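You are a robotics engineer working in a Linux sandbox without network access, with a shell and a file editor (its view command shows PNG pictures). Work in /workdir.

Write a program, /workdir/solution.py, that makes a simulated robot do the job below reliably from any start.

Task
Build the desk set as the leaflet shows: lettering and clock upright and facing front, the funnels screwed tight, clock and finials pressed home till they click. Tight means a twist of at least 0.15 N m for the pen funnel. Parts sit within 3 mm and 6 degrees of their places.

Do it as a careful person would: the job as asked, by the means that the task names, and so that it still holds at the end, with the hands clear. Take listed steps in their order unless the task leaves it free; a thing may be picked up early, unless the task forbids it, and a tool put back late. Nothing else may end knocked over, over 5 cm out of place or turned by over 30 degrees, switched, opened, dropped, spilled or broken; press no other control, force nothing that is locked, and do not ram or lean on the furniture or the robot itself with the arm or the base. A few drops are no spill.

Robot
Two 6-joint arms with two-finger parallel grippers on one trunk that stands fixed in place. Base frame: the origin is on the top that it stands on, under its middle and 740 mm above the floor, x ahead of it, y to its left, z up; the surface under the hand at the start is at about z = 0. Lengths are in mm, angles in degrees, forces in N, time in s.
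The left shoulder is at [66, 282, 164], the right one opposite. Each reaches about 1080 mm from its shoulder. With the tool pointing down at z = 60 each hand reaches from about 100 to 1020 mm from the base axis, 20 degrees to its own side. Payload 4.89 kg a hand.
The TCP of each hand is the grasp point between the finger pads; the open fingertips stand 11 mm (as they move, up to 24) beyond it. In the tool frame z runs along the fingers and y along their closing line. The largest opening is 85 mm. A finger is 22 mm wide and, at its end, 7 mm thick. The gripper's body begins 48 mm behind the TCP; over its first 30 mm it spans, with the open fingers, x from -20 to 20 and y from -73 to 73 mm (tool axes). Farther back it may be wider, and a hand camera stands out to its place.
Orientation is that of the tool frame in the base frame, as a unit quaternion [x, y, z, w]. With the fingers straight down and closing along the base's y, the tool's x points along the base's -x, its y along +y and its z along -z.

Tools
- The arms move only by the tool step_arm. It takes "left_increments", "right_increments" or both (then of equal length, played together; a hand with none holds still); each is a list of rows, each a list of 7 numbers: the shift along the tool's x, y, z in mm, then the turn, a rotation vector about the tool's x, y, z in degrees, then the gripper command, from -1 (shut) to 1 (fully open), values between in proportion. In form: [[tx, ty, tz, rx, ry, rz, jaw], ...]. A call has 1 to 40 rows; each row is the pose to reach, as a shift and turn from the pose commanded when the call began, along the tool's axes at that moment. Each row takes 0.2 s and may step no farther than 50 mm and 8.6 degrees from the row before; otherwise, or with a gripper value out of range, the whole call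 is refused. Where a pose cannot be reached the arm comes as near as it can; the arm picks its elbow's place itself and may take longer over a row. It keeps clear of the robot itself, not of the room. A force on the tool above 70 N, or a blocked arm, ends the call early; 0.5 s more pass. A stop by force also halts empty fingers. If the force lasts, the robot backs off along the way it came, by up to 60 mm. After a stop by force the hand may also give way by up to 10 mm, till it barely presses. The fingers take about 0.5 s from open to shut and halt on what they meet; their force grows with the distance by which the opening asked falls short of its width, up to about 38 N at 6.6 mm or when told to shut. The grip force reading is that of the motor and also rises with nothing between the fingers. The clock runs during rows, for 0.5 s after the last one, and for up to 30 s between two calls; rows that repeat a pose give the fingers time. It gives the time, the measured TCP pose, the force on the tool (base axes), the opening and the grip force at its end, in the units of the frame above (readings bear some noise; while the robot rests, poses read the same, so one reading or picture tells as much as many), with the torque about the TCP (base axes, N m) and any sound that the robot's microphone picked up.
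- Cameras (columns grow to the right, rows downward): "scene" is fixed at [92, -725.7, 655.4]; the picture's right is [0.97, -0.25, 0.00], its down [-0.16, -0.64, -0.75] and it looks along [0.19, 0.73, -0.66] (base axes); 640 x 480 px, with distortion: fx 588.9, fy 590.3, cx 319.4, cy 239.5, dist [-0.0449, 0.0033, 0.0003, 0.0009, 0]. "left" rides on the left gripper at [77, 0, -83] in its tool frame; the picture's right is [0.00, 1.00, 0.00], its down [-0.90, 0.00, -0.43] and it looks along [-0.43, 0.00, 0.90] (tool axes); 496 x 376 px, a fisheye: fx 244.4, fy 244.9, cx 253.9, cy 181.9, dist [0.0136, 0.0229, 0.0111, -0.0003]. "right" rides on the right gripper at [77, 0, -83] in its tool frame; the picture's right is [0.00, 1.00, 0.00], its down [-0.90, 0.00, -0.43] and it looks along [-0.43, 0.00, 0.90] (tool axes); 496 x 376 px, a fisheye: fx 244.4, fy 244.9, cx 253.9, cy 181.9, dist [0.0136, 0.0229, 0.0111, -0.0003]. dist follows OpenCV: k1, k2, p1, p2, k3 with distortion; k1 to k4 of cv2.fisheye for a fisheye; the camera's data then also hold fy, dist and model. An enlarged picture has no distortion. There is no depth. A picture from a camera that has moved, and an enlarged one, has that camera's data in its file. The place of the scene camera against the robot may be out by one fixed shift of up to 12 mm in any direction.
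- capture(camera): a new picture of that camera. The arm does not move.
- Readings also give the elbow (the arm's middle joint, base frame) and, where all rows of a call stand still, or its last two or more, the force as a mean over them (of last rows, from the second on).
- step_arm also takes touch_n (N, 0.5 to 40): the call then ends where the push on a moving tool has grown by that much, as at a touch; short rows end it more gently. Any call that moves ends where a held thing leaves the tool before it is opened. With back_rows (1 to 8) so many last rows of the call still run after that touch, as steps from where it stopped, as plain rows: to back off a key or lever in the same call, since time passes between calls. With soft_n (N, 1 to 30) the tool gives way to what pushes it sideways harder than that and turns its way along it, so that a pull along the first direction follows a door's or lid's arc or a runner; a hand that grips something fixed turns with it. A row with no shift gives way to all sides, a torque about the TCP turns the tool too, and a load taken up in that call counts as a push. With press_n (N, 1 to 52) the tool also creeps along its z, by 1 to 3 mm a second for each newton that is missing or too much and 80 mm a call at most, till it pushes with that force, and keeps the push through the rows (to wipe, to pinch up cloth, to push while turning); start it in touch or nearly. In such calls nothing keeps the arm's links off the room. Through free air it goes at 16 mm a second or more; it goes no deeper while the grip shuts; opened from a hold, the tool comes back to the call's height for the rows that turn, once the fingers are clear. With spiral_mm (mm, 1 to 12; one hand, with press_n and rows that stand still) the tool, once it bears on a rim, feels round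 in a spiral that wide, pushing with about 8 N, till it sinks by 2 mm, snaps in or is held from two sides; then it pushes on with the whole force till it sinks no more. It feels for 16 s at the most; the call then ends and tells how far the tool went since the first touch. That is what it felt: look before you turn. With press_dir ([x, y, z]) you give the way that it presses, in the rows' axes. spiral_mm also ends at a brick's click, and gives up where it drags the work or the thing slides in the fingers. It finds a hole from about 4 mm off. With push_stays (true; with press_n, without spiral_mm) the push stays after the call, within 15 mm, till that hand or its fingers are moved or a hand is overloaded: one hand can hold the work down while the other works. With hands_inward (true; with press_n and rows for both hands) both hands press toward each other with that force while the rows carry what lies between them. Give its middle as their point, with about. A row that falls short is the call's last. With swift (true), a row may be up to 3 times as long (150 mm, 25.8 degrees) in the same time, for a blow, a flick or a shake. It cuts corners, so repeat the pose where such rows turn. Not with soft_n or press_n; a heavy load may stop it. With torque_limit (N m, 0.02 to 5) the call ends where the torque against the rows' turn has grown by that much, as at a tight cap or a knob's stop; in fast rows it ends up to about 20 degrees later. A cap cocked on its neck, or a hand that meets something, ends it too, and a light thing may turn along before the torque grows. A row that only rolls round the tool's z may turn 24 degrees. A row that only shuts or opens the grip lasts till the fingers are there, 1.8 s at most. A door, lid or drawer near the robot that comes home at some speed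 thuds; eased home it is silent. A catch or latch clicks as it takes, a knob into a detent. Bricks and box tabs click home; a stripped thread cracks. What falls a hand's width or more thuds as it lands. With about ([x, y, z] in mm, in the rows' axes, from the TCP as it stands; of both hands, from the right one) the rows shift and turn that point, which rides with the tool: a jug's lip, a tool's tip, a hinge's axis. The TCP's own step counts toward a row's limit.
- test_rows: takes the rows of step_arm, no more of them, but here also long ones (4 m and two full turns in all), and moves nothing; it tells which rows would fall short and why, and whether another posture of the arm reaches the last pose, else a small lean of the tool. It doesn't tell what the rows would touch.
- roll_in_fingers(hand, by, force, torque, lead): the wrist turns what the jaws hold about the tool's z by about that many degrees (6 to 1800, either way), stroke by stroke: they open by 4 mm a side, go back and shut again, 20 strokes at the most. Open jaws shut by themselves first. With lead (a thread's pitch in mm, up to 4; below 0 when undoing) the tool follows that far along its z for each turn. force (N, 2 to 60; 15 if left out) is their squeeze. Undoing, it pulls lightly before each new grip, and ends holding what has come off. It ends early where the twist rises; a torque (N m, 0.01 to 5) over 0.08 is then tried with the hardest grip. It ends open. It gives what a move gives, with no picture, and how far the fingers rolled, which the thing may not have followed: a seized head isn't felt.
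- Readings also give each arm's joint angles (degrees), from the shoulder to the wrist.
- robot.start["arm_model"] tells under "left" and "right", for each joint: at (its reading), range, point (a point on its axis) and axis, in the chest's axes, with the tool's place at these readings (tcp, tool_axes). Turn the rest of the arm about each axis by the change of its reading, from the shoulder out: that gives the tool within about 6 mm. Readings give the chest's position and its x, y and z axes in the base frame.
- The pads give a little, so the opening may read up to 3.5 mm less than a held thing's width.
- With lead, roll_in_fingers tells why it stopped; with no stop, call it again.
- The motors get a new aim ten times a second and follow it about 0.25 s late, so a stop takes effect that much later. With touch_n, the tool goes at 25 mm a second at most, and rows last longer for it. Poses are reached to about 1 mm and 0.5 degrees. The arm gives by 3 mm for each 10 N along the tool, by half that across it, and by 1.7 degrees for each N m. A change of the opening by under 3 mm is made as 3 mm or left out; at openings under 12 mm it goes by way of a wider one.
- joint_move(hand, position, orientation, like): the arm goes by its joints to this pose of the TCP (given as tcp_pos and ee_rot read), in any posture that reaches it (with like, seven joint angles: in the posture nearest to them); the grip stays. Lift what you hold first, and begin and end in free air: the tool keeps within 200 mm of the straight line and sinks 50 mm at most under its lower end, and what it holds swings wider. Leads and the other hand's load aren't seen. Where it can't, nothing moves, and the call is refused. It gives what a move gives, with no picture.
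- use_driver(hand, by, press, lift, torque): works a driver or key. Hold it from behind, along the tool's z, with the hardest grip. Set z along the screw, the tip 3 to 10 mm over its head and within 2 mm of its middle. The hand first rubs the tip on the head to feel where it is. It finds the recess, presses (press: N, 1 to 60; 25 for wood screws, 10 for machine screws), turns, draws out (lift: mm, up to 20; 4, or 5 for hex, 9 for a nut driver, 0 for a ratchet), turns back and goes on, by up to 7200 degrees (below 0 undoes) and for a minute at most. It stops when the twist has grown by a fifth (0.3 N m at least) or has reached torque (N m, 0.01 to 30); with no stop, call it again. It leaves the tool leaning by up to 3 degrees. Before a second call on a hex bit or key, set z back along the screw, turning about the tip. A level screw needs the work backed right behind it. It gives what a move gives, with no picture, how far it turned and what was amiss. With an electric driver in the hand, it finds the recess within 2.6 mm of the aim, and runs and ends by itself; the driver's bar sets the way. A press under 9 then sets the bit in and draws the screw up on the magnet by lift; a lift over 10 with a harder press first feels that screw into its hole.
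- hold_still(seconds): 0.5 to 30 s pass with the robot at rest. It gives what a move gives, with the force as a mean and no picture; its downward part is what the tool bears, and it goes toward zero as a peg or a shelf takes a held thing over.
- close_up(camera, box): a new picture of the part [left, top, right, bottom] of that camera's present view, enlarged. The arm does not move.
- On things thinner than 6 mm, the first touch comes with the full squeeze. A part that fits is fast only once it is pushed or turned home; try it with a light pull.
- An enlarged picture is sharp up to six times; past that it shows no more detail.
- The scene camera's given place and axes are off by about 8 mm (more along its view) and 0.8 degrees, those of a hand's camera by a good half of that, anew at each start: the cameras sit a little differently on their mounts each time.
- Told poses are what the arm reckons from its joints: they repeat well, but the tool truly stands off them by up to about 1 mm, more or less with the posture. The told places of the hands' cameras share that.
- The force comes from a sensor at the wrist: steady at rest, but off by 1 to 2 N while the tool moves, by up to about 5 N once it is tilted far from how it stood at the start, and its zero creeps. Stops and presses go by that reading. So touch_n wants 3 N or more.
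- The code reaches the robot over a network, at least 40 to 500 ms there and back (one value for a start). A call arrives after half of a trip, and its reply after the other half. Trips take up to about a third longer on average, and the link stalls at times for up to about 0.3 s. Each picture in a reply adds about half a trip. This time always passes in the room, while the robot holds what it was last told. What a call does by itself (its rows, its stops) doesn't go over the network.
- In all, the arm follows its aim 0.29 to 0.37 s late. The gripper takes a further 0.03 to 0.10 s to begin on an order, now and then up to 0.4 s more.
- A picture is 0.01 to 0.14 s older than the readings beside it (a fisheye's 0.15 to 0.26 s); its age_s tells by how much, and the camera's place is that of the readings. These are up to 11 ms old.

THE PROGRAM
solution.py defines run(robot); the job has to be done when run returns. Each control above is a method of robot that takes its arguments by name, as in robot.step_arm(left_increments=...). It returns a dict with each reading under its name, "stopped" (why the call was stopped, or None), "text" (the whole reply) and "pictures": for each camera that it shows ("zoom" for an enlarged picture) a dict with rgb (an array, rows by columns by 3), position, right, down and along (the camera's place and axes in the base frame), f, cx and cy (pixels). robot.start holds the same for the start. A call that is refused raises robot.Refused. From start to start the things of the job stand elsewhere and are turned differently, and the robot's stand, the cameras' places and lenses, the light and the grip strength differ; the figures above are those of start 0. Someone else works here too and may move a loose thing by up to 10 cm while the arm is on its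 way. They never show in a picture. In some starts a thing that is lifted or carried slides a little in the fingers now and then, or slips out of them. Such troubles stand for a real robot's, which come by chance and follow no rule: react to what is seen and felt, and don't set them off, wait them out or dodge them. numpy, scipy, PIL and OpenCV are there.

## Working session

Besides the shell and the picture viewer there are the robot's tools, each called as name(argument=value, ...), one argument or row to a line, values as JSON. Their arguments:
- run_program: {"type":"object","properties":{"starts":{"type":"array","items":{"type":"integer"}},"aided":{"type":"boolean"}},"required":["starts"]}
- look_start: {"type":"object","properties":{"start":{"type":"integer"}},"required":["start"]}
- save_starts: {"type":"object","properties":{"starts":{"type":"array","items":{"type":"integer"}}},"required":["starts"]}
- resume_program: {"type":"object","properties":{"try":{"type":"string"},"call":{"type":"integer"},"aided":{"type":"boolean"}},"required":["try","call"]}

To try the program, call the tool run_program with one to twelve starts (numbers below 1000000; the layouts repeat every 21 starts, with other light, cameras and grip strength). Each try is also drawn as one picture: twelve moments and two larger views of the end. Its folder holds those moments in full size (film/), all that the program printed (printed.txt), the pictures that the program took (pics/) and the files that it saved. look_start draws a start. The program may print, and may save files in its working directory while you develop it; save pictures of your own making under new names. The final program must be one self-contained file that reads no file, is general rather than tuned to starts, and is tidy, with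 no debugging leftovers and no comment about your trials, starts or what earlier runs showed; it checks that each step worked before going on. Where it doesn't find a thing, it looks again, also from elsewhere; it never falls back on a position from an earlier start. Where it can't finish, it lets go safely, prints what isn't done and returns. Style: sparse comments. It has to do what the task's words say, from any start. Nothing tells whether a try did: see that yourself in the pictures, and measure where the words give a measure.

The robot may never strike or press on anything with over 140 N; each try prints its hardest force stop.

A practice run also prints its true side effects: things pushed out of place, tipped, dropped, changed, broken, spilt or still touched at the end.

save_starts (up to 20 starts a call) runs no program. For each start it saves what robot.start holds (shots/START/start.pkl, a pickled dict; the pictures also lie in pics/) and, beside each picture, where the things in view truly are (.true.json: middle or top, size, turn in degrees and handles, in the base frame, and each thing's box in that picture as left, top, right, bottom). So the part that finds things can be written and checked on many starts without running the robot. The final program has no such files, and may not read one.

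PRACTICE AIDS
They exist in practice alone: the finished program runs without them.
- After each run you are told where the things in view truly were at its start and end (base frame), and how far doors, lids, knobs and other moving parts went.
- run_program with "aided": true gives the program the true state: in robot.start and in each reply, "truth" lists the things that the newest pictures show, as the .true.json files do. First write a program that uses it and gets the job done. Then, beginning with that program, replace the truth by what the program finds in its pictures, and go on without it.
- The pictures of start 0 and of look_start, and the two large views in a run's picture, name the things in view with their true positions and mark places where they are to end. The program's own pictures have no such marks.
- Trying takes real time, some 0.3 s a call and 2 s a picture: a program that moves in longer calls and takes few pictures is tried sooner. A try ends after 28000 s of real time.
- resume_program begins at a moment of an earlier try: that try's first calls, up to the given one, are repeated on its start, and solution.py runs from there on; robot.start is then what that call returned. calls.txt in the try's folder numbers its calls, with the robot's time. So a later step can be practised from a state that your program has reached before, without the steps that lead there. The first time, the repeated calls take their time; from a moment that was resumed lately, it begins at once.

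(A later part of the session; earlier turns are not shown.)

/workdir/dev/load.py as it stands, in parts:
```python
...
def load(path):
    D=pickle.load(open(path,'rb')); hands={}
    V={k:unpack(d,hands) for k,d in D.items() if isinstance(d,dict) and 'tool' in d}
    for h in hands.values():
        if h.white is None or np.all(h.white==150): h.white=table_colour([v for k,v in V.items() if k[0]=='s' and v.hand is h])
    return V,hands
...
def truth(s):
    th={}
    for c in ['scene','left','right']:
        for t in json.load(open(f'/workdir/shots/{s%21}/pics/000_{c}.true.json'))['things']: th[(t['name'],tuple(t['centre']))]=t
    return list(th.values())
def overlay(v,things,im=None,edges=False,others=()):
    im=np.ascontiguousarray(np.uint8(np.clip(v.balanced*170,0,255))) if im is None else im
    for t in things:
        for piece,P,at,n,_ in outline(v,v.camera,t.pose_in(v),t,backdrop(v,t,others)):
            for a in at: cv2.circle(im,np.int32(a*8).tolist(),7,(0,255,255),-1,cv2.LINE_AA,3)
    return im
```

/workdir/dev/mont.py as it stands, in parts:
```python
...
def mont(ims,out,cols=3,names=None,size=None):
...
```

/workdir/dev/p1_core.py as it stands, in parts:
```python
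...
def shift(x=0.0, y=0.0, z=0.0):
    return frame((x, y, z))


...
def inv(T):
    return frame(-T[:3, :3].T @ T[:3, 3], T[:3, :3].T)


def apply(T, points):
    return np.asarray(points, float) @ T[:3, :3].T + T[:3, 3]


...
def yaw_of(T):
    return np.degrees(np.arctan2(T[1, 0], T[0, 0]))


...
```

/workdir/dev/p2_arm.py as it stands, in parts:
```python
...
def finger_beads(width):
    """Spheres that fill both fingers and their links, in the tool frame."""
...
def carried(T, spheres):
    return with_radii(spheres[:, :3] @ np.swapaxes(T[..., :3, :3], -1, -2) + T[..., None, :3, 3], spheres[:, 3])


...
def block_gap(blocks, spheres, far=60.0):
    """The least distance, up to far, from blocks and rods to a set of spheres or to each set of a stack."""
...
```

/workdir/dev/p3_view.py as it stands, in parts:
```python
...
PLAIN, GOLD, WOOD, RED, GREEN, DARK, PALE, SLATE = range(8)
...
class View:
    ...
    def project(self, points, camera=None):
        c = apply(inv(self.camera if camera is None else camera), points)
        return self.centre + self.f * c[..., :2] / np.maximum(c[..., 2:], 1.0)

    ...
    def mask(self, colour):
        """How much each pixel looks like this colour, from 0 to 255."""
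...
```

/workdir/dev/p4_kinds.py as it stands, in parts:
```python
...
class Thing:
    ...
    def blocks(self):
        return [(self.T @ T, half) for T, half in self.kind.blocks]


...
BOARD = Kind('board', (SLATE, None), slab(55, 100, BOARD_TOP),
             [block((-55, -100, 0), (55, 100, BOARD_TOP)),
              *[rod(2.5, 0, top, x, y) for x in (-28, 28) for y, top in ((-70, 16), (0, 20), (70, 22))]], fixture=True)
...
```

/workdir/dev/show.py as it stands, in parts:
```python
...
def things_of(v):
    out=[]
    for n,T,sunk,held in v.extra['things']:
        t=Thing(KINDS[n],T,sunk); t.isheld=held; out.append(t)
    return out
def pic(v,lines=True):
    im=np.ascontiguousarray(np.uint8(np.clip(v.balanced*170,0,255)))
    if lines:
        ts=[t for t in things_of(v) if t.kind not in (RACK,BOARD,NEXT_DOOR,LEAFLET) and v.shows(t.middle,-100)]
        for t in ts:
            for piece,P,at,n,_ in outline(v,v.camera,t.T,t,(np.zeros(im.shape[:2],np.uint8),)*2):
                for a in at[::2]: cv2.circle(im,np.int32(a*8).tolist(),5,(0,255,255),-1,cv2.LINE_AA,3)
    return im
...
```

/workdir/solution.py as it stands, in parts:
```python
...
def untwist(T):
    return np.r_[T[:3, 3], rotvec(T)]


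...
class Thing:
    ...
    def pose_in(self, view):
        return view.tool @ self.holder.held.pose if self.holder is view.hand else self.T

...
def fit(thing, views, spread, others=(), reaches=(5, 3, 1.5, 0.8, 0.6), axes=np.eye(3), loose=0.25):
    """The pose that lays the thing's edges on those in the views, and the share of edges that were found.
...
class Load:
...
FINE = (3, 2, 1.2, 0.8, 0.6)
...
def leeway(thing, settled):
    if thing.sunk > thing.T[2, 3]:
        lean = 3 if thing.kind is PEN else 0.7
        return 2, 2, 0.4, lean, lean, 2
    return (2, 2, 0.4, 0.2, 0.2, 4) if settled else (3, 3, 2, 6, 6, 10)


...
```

View /tmp/o1.png

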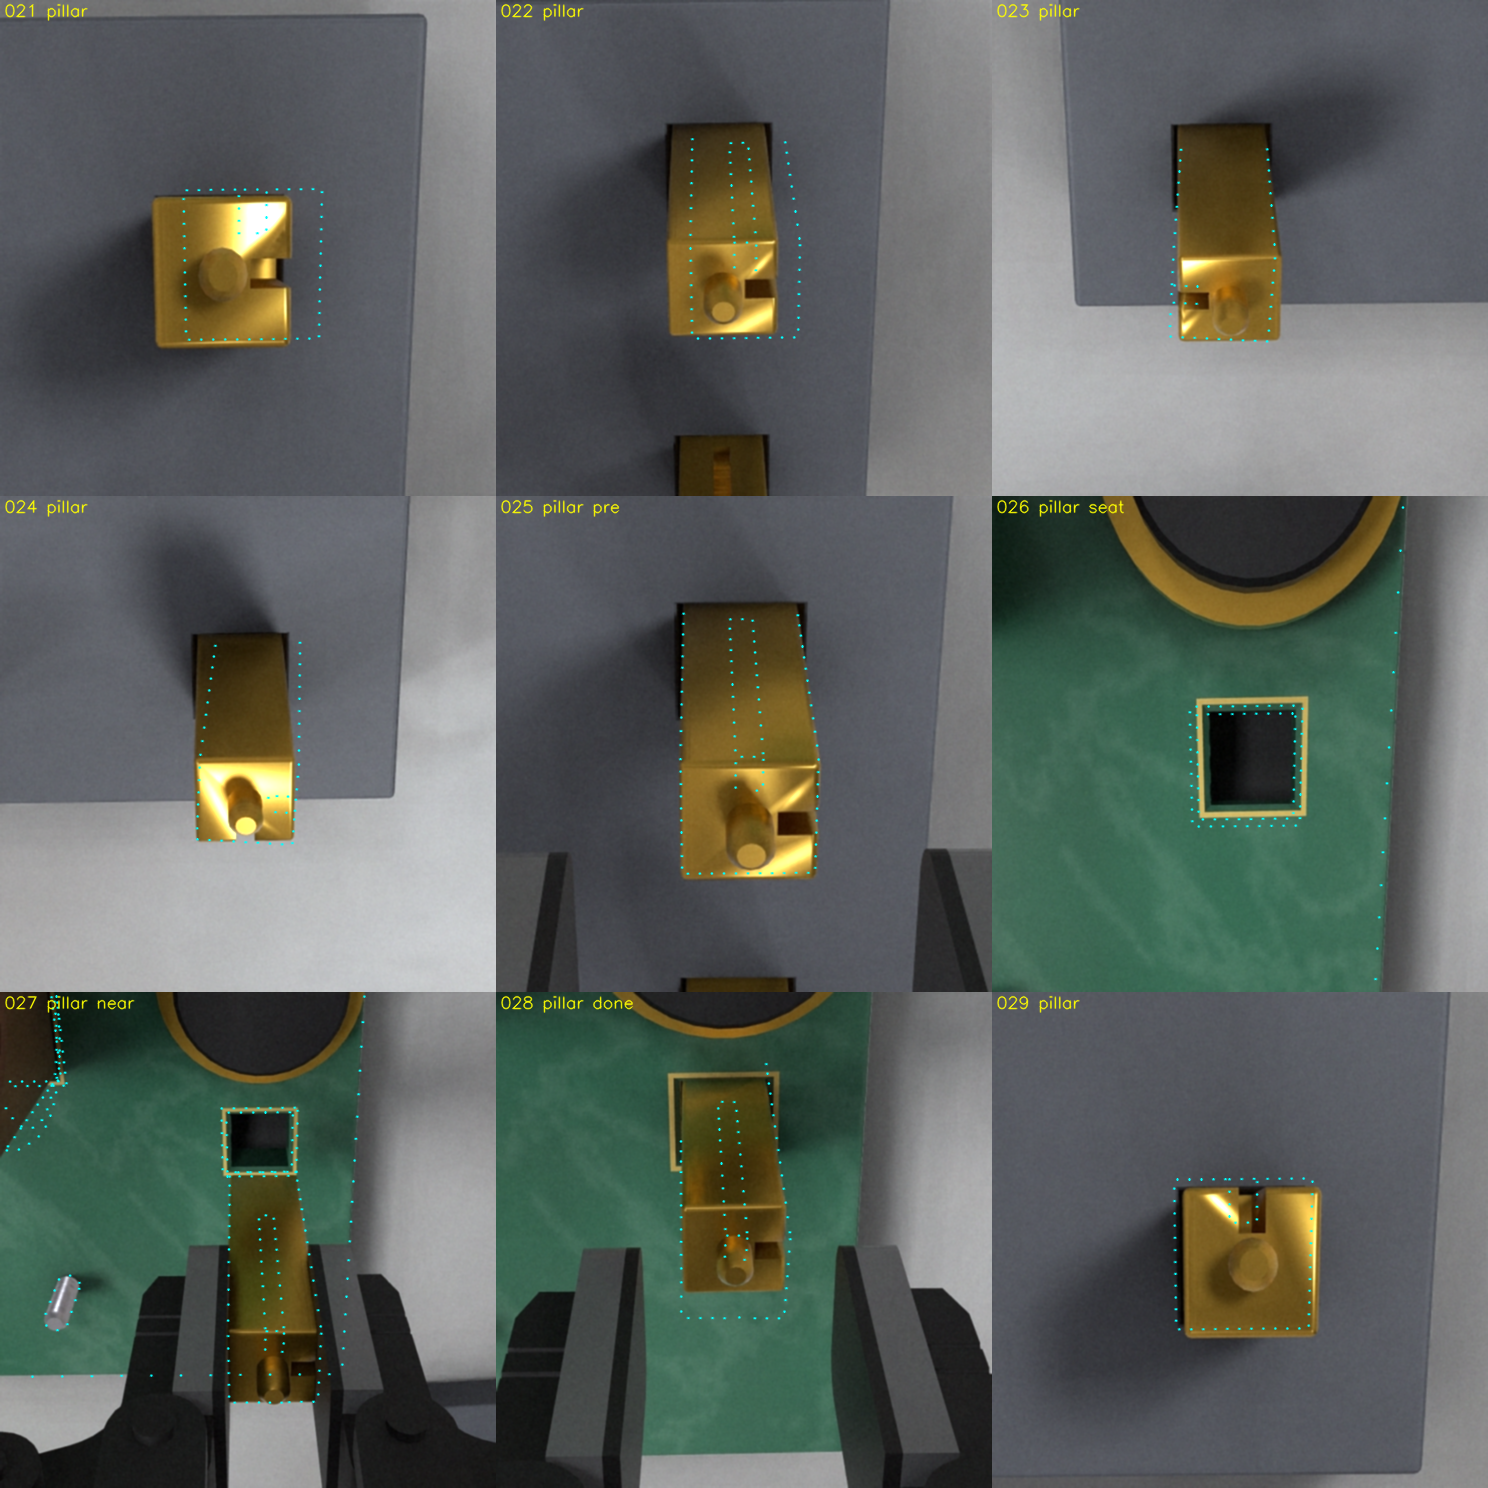

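View /tmp/o.png

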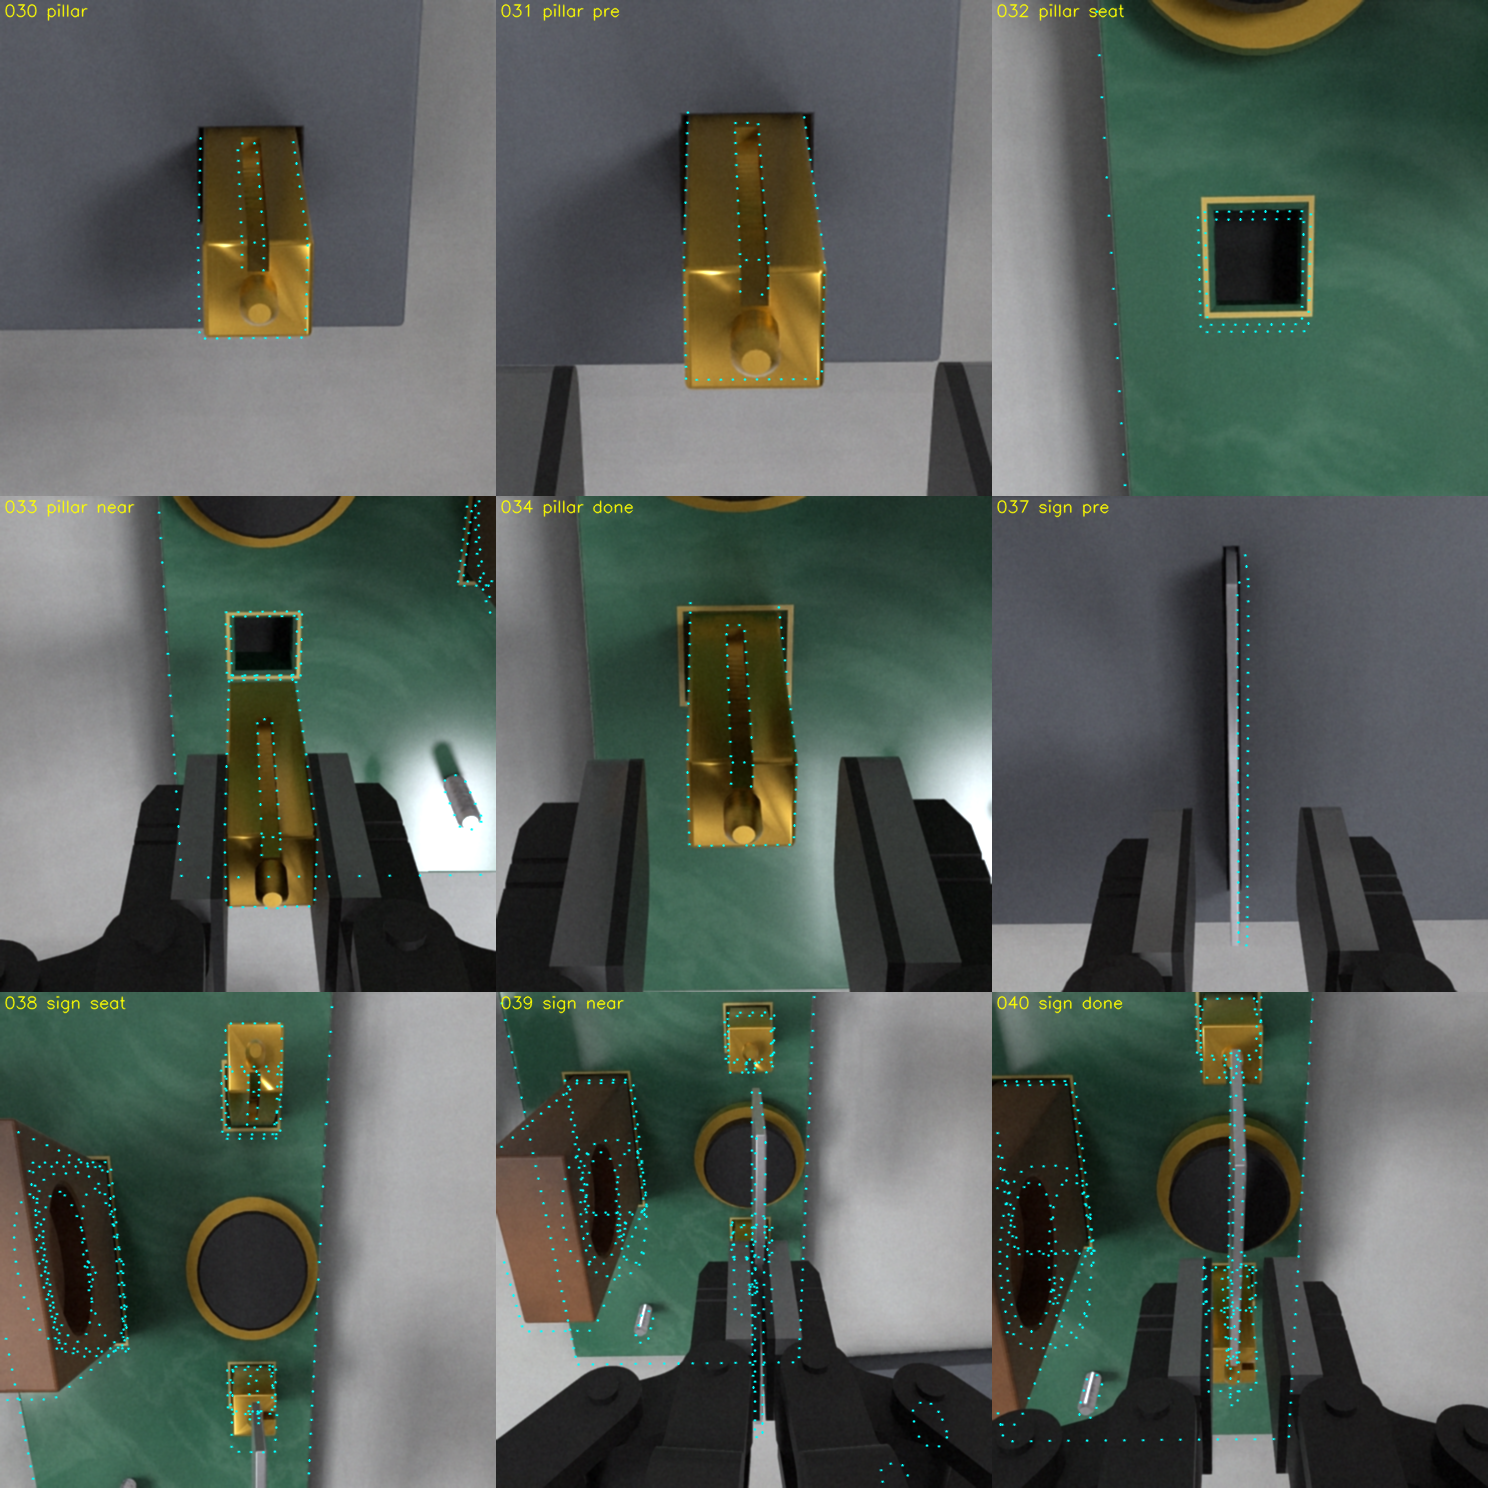

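```bash
cd /workdir; ./py dev/show.py 015 41-44,47-53
```

```text
(no output)
```

View /tmp/o.png

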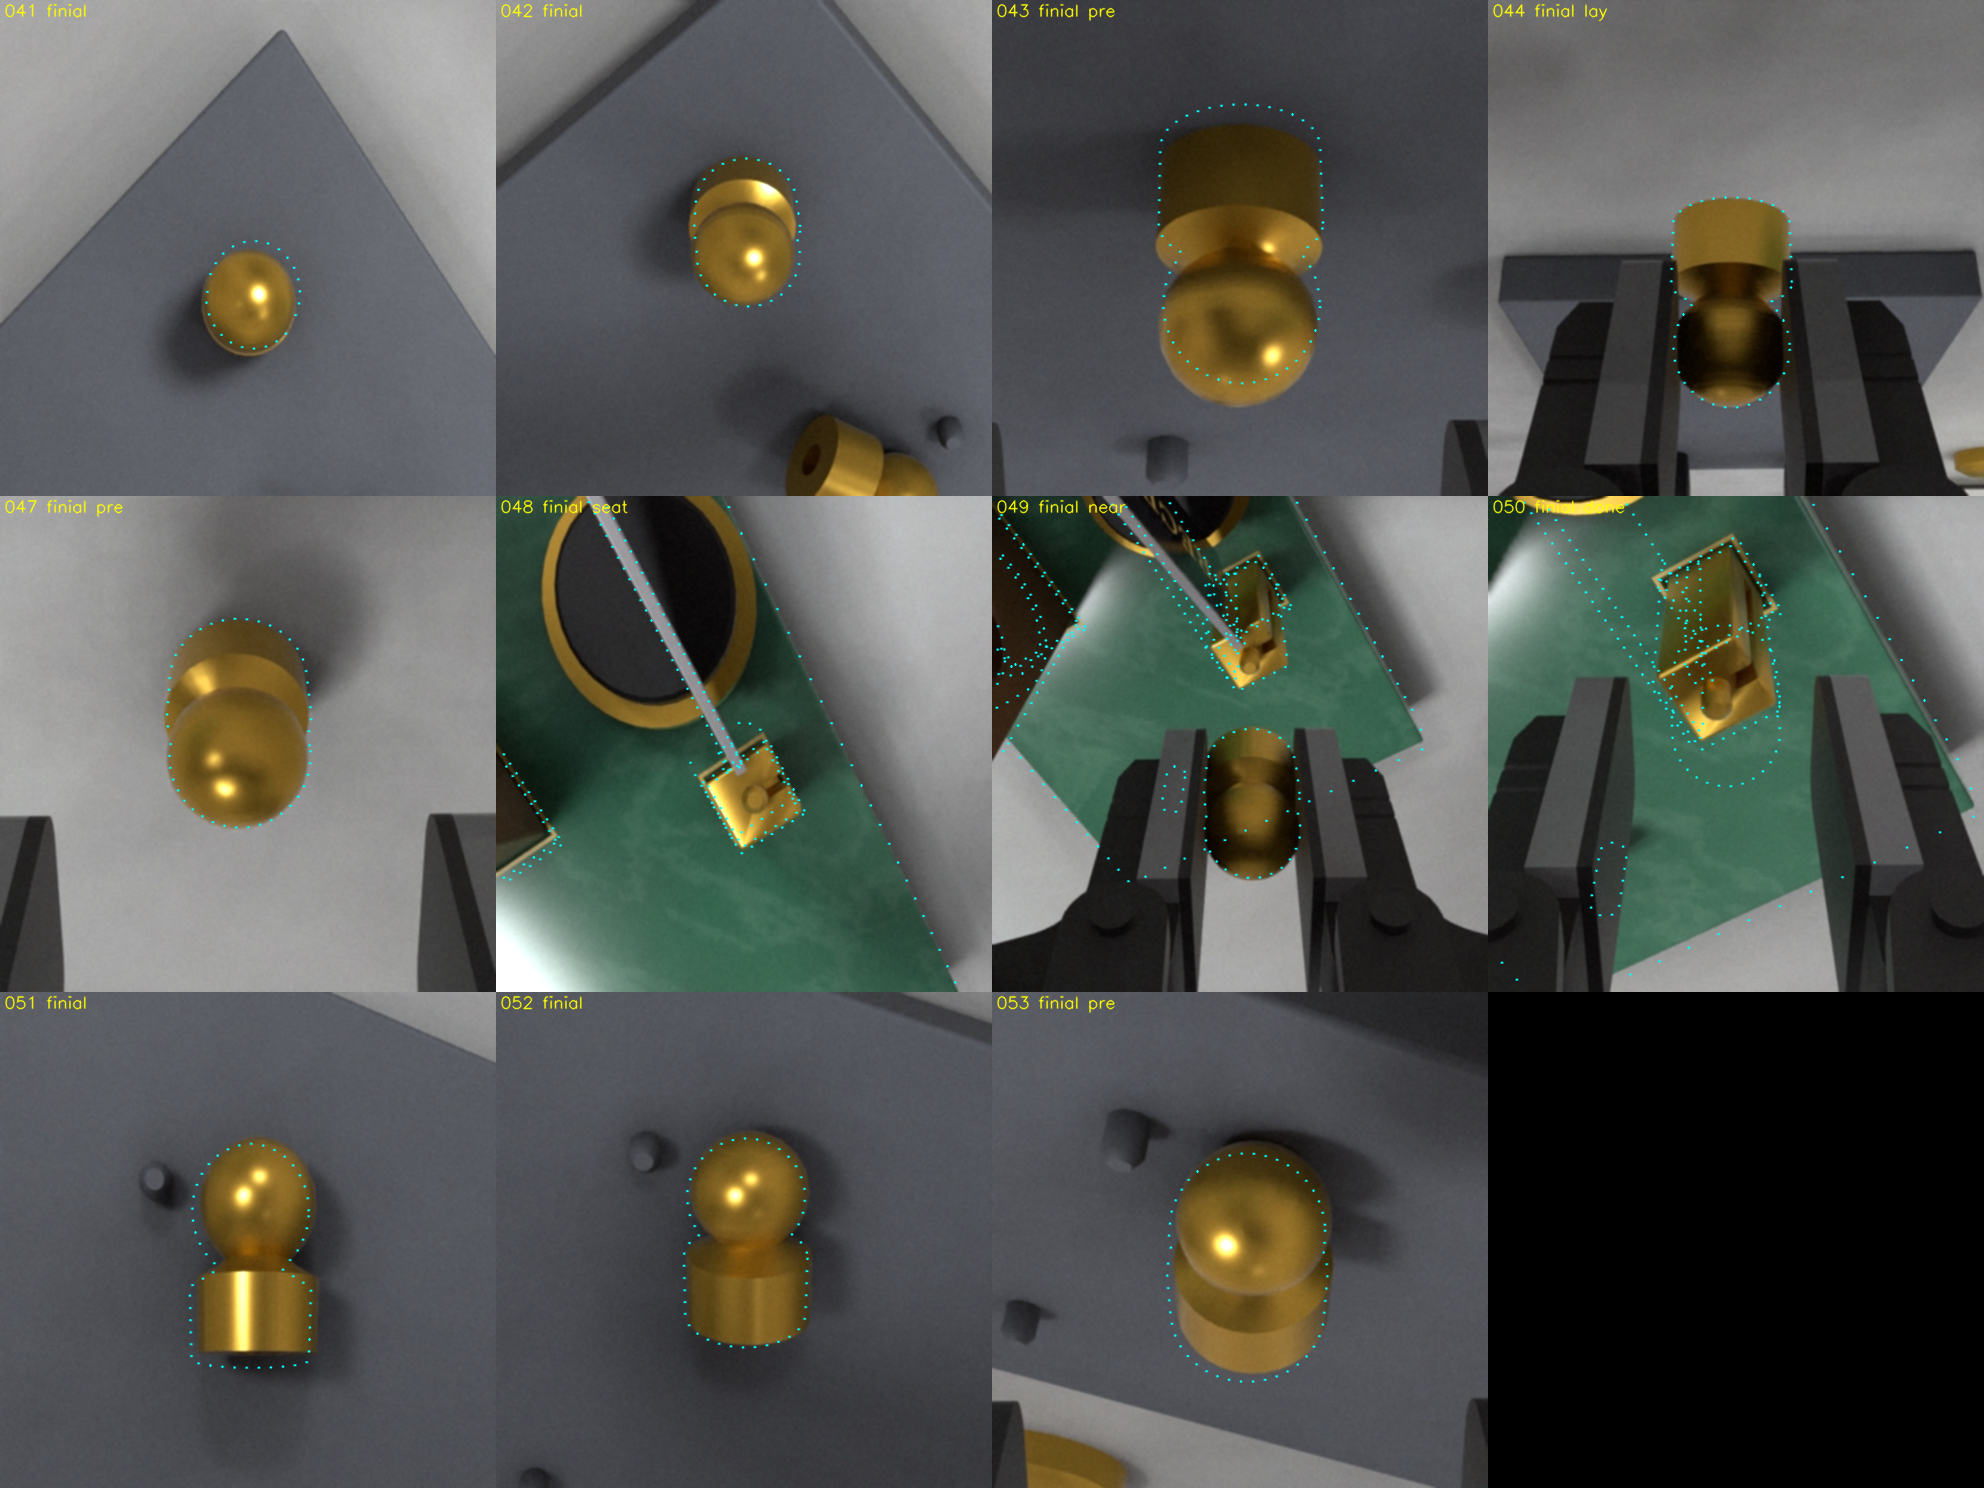

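```bash
cd /workdir; cat > /tmp/a.py <<'EOF'
from show import *
V,H=load('/workdir/runs/015_start3/x.pkl')
ks=list(V)
ts=things_of(V[ks[49]])
board=[t for t in ts if t.kind is BOARD][0]
print(board.T[:3,3],yaw_of(board.T))
print([t for t in truth(3) if 'board' in t['name'] or 'finial' in t['name']])
ims=[]
for k in (41,42,51,52,53):
    v=V[ks[k]]; im=pic(v)
    for T,h in board.blocks()[1:]:
        for z in (12,2*h[1]):
            p=np.r_[T[:2,3],z]; cv2.circle(im,np.int32(v.project(p)).tolist(),3,(255,0,0),-1)
    ims.append(im)
mont(ims,'/tmp/o.png')
v=V[ks[53]]; print(v.tool, v.width)
f=things_of(v)[0]
tool=v.tool@shift(z=40)
for d in (0,-5,-10,-20):
    print(d,block_gap(board.blocks()[1:],carried(tool@shift(z=d),finger_beads(v.width))),block_gap(board.blocks()[:1],carried(tool@shift(z=d),finger_beads(v.width))))
print(apply(inv(tool),f.middle), [apply(inv(tool),T[:3,3]) for T,h in board.blocks()[1:]])
EOF
./py /tmp/a.py; sed -n 270,287p runs/015_start3/calls.txt
```

```text
[ 313.02 -234.49    0.  ] -90.24828890572843
[{'name': 'ball finial', 'centre': [259.0, -210.0, 19.0], 'size': [16.0, 16.0, 25.0], 'yaw': 22.0, 'tilt': 95, 'foot_top_z': [7.0, 32.0], 'box': [234, -72, 257, -57]}, {'name': 'ball finial', 'centre': [244.0, -263.0, 25.0], 'size': [16.0, 16.0, 25.0], 'yaw': -90.0, 'tilt': 0, 'foot_top_z': [12.0, 37.0], 'box': [194, -85, 214, -64]}, {'name': 'trim board', 'centre': [314.0, -235.0, 11.0], 'size': [110.0, 200.0, 22.0], 'yaw': -90.0, 'tilt': 0, 'foot_top_z': [0.0, 22.0], 'box': [159, -92, 276, 55]}]
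[[  -0.34    0.94    0.05  254.5 ]
 [   0.72    0.3    -0.63 -166.79]
 [  -0.6    -0.18   -0.78   70.22]
 [   0.      0.      0.      1.  ]] 31.6
0 3.1042611754016587 0.10712707563492563
-5 7.506932626555262 3.9952844594062333
-10 12.217404133617014 7.883441843177549
-20 21.95124367119737 15.659756610720171
[-2.35 -0.14 27.45] [array([ 13.09, -11.45,  32.46]), array([-12.37,  53.74,  34.83]), array([-37.23, 119.11,  37.98]), array([-27.13, -28.44,  67.53]), array([-52.59,  36.76,  69.9 ]), array([-77.45, 102.12,  73.05])]
270 493.5 s step_arm
271 495.6 s step_arm
272 497.6 s step_arm
273 499.5 s step_arm
274 501.9 s step_arm
275 503.0 s step_arm
276 503.1 s close_up
277 507.1 s step_arm
278 507.2 s close_up
279 508.4 s step_arm
280 508.5 s close_up
281 512.4 s step_arm
282 512.4 s close_up
283 513.6 s step_arm
284 515.2 s step_arm
285 516.9 s step_arm
286 518.5 s step_arm
287 519.8 s step_arm
```

View /tmp/o.png

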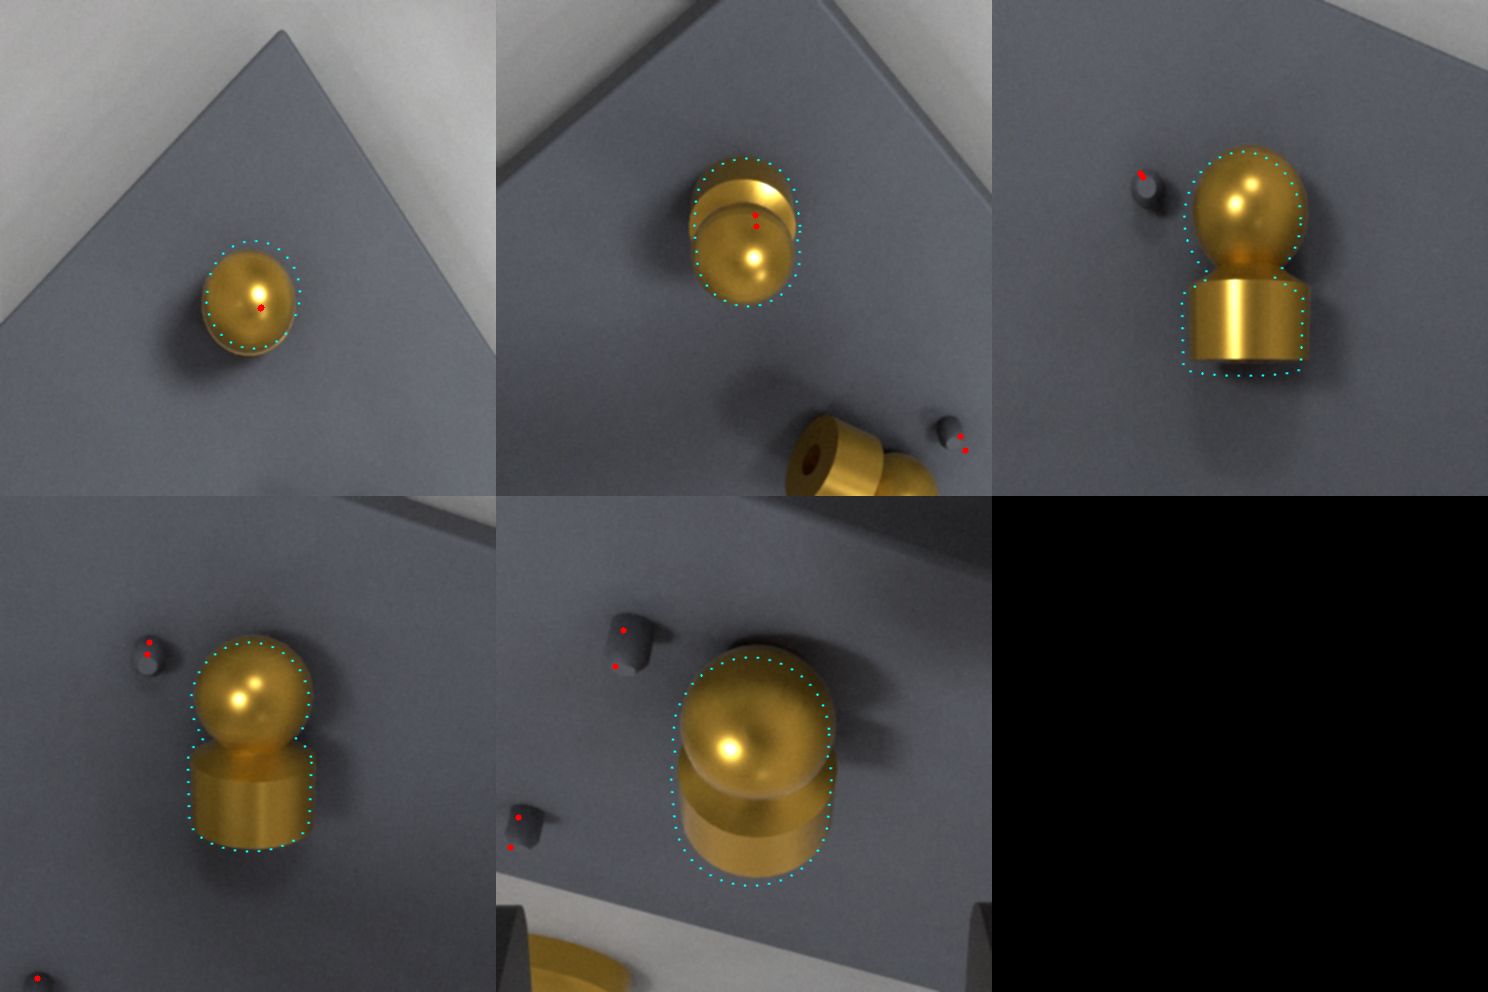

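```bash
cd /workdir; cat dev/build.sh
cat > dev/p0_dbg.py <<'EOF'
import pickle, time, base64, types  # dbg
import numpy as np  # dbg
np.set_printoptions(precision=2, suppress=True, linewidth=200)  # dbg
SAVED, CLOCKS, CALLS, RESUME, TRUTH = {}, [], [0], None, {}  # dbg
def log(*a): print('%4.0f' % CLOCKS[-1] if CLOCKS else '', *a)  # dbg
def keep(v, name, things=()):  # dbg
    import cv2  # dbg
    SAVED['%03d %s' % (sum('tool' in d for d in SAVED.values()), name)] = dict(png=cv2.imencode('.png', v.rgb)[1], f=v.f, centre=v.centre, tool=v.tool, width=v.width, name=v.hand.name, lens=v.hand.lens, white=v.hand.white,  # dbg
        things=[(t.kind.name, t.pose_in(v).copy(), t.sunk, t.holder is v.hand) for t in things])  # dbg
class Counted:  # dbg
    def __init__(self, robot):  # dbg
        self.robot, self.Refused, self.start = robot, robot.Refused, dict(robot.start)  # dbg
        if RESUME:  # dbg
            self.start.update(RESUME['start']); CALLS[0] = RESUME['call']  # dbg
    def __getattr__(self, name):  # dbg
        def call(**kw):  # dbg
            r = getattr(self.robot, name)(**kw); CALLS[0] += 1  # dbg
            if r.get('truth'): TRUTH['last'] = r['truth']  # dbg
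            return r  # dbg
        return call  # dbg
def mark(cell, steps, name, **more):  # dbg
    ts = cell.things  # dbg
    at = lambda t: next((k for k, u in enumerate(ts) if u is t), None)  # dbg
    s = cell.robot.start  # dbg
    SAVED['ckpt %d %s' % (CALLS[0], name)] = dict(call=CALLS[0], more=more, fixed=list(cell.fixed), base=at(cell.base),  # dbg
        start=dict(arm_model=s['arm_model'], pictures={n: {**s['pictures'][n], 'rgb': s['pictures'][n]['rgb'] * 0} for n in ('left', 'right')}),  # dbg
        things=[(t.kind.name, t.T.copy(), t.sunk, at(t.seat), t.settled) for t in ts], steps=[(at(p.thing), p.done) for p in steps],  # dbg
        hands=[(h.lens, h.white, list(h.mounts), h.asked, h.held and (at(h.held.thing), h.held.pose, h.held.width)) for h in cell.hands])  # dbg
    log('ckpt', CALLS[0], name)  # dbg
def restore(cell, steps):  # dbg
    R = RESUME  # dbg
    kinds = {k.name: k for k in globals().values() if isinstance(k, Kind)}  # dbg
    ts = cell.things = [Thing(kinds[n], T, sunk) for n, T, sunk, _, _ in R['things']]  # dbg
    get = lambda k: None if k is None else ts[k]  # dbg
    for t, (*_, seat, settled) in zip(ts, R['things']): t.seat, t.settled = get(seat), settled  # dbg
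    for p, (k, done) in zip(steps, R['steps']): p.thing, p.done = get(k), done  # dbg
    cell.base, cell.fixed = get(R['base']), R['fixed']  # dbg
    for h, (h.lens, h.white, h.mounts, h.asked, held) in zip(cell.hands, R['hands']):  # dbg
        if held: h.held = Load(ts[held[0]], *held[1:]); ts[held[0]].holder = h  # dbg
    return R['more']  # dbg
def truths(*words):  # dbg
    for t in TRUTH.get('last', ()):  # dbg
        if any(w in t['name'] for w in words): log('    true', t['name'], t['centre'], 'yaw', t['yaw'], 'tilt', t['tilt'])  # dbg
EOF
cat > dev/resume.sh <<'EOF'
#!/bin/bash
# resume.sh RUN CALL [experiment file]: builds solution.py with that checkpoint's state
cd /workdir; dev/build.sh $3
python3 - "$1" "$2" <<'PY'
import sys,pickle,glob,base64,zlib
D=pickle.load(open(glob.glob(f'/workdir/runs/{sys.argv[1]}*')[0]+'/x.pkl','rb'))
k=[k for k in D if k.startswith(f'ckpt {sys.argv[2]} ')][-1]
open('/workdir/solution.py','a').write(f"\nimport zlib  # dbg\nRESUME = pickle.loads(zlib.decompress(base64.b64decode({base64.b64encode(zlib.compress(pickle.dumps(D[k])))!r})))  # dbg\n")
print(k)
PY
EOF
chmod +x dev/resume.sh
cat > /tmp/a.py <<'EOF'
from show import *
V,H=load('/workdir/runs/015_start3/x.pkl')
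ks=list(V)
for idx in ([21,22],[21],[29,30],[29]):
    vs=[V[ks[k]] for k in idx]
    t=things_of(vs[0])[0]
    T0=t.T.copy()
    for reaches,spread in (((7,5)+FINE,np.array(leeway(t,False))*(2,2,1,1,1,1)),):
        T,sh=fit(t,vs,spread,(),reaches)
        print(idx,untwist(inv(T0)@T),sh, T[:3,3])
EOF
./py /tmp/a.py
```

```text
#!/bin/bash
# -f: final build without the debugging lines
cd /workdir/dev
if [ "$1" = "-f" ]; then cat p[1-9]_*.py | grep -v '# dbg$' > ../solution.py; else cat p[0-9]_*.py "$@" > ../solution.py; fi
python3 -c "import ast;ast.parse(open('/workdir/solution.py').read())"
[21, 22] [ 1.79  3.63 -0.97  1.27 -2.37 -3.18] 0.5751251103915219 [194.3  201.58  20.75]
[21] [-0.77  4.22 -0.02  1.72  0.21 -1.63] 0.6086956521739131 [195.25 204.04  21.7 ]
[29, 30] [ 0.38 -0.5  -0.63  0.17 -0.71  0.02] 0.9084226911103424 [201.95 258.19  21.34]
[29] [-0.77 -0.91  0.   -0.01 -0.05  0.04] 0.954954954954955 [201.71 259.39  21.96]
```

```bash
cd /workdir; cat > /tmp/a.py <<'EOF'
from show import *
V,H=load('/workdir/runs/015_start3/x.pkl')
ks=list(V); ims=[]
for idx in ([21,22],[29,30]):
    vs=[V[ks[k]] for k in idx]
    t=things_of(vs[0])[0]
    T,sh=fit(t,vs,np.array(leeway(t,False))*(2,2,1,1,1,1),(),(7,5)+FINE)
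    t.T=T
    for v in vs:
        im=overlay(v,[t]); ims.append(cv2.resize(im[100:400,100:400],None,fx=1.6,fy=1.6))
        ims.append(cv2.resize(np.dstack([v.mask(GOLD)]*3)[100:400,100:400],None,fx=1.6,fy=1.6))
mont(ims,'/tmp/o.png',4)
EOF
./py /tmp/a.py
```

```text
(no output)
```

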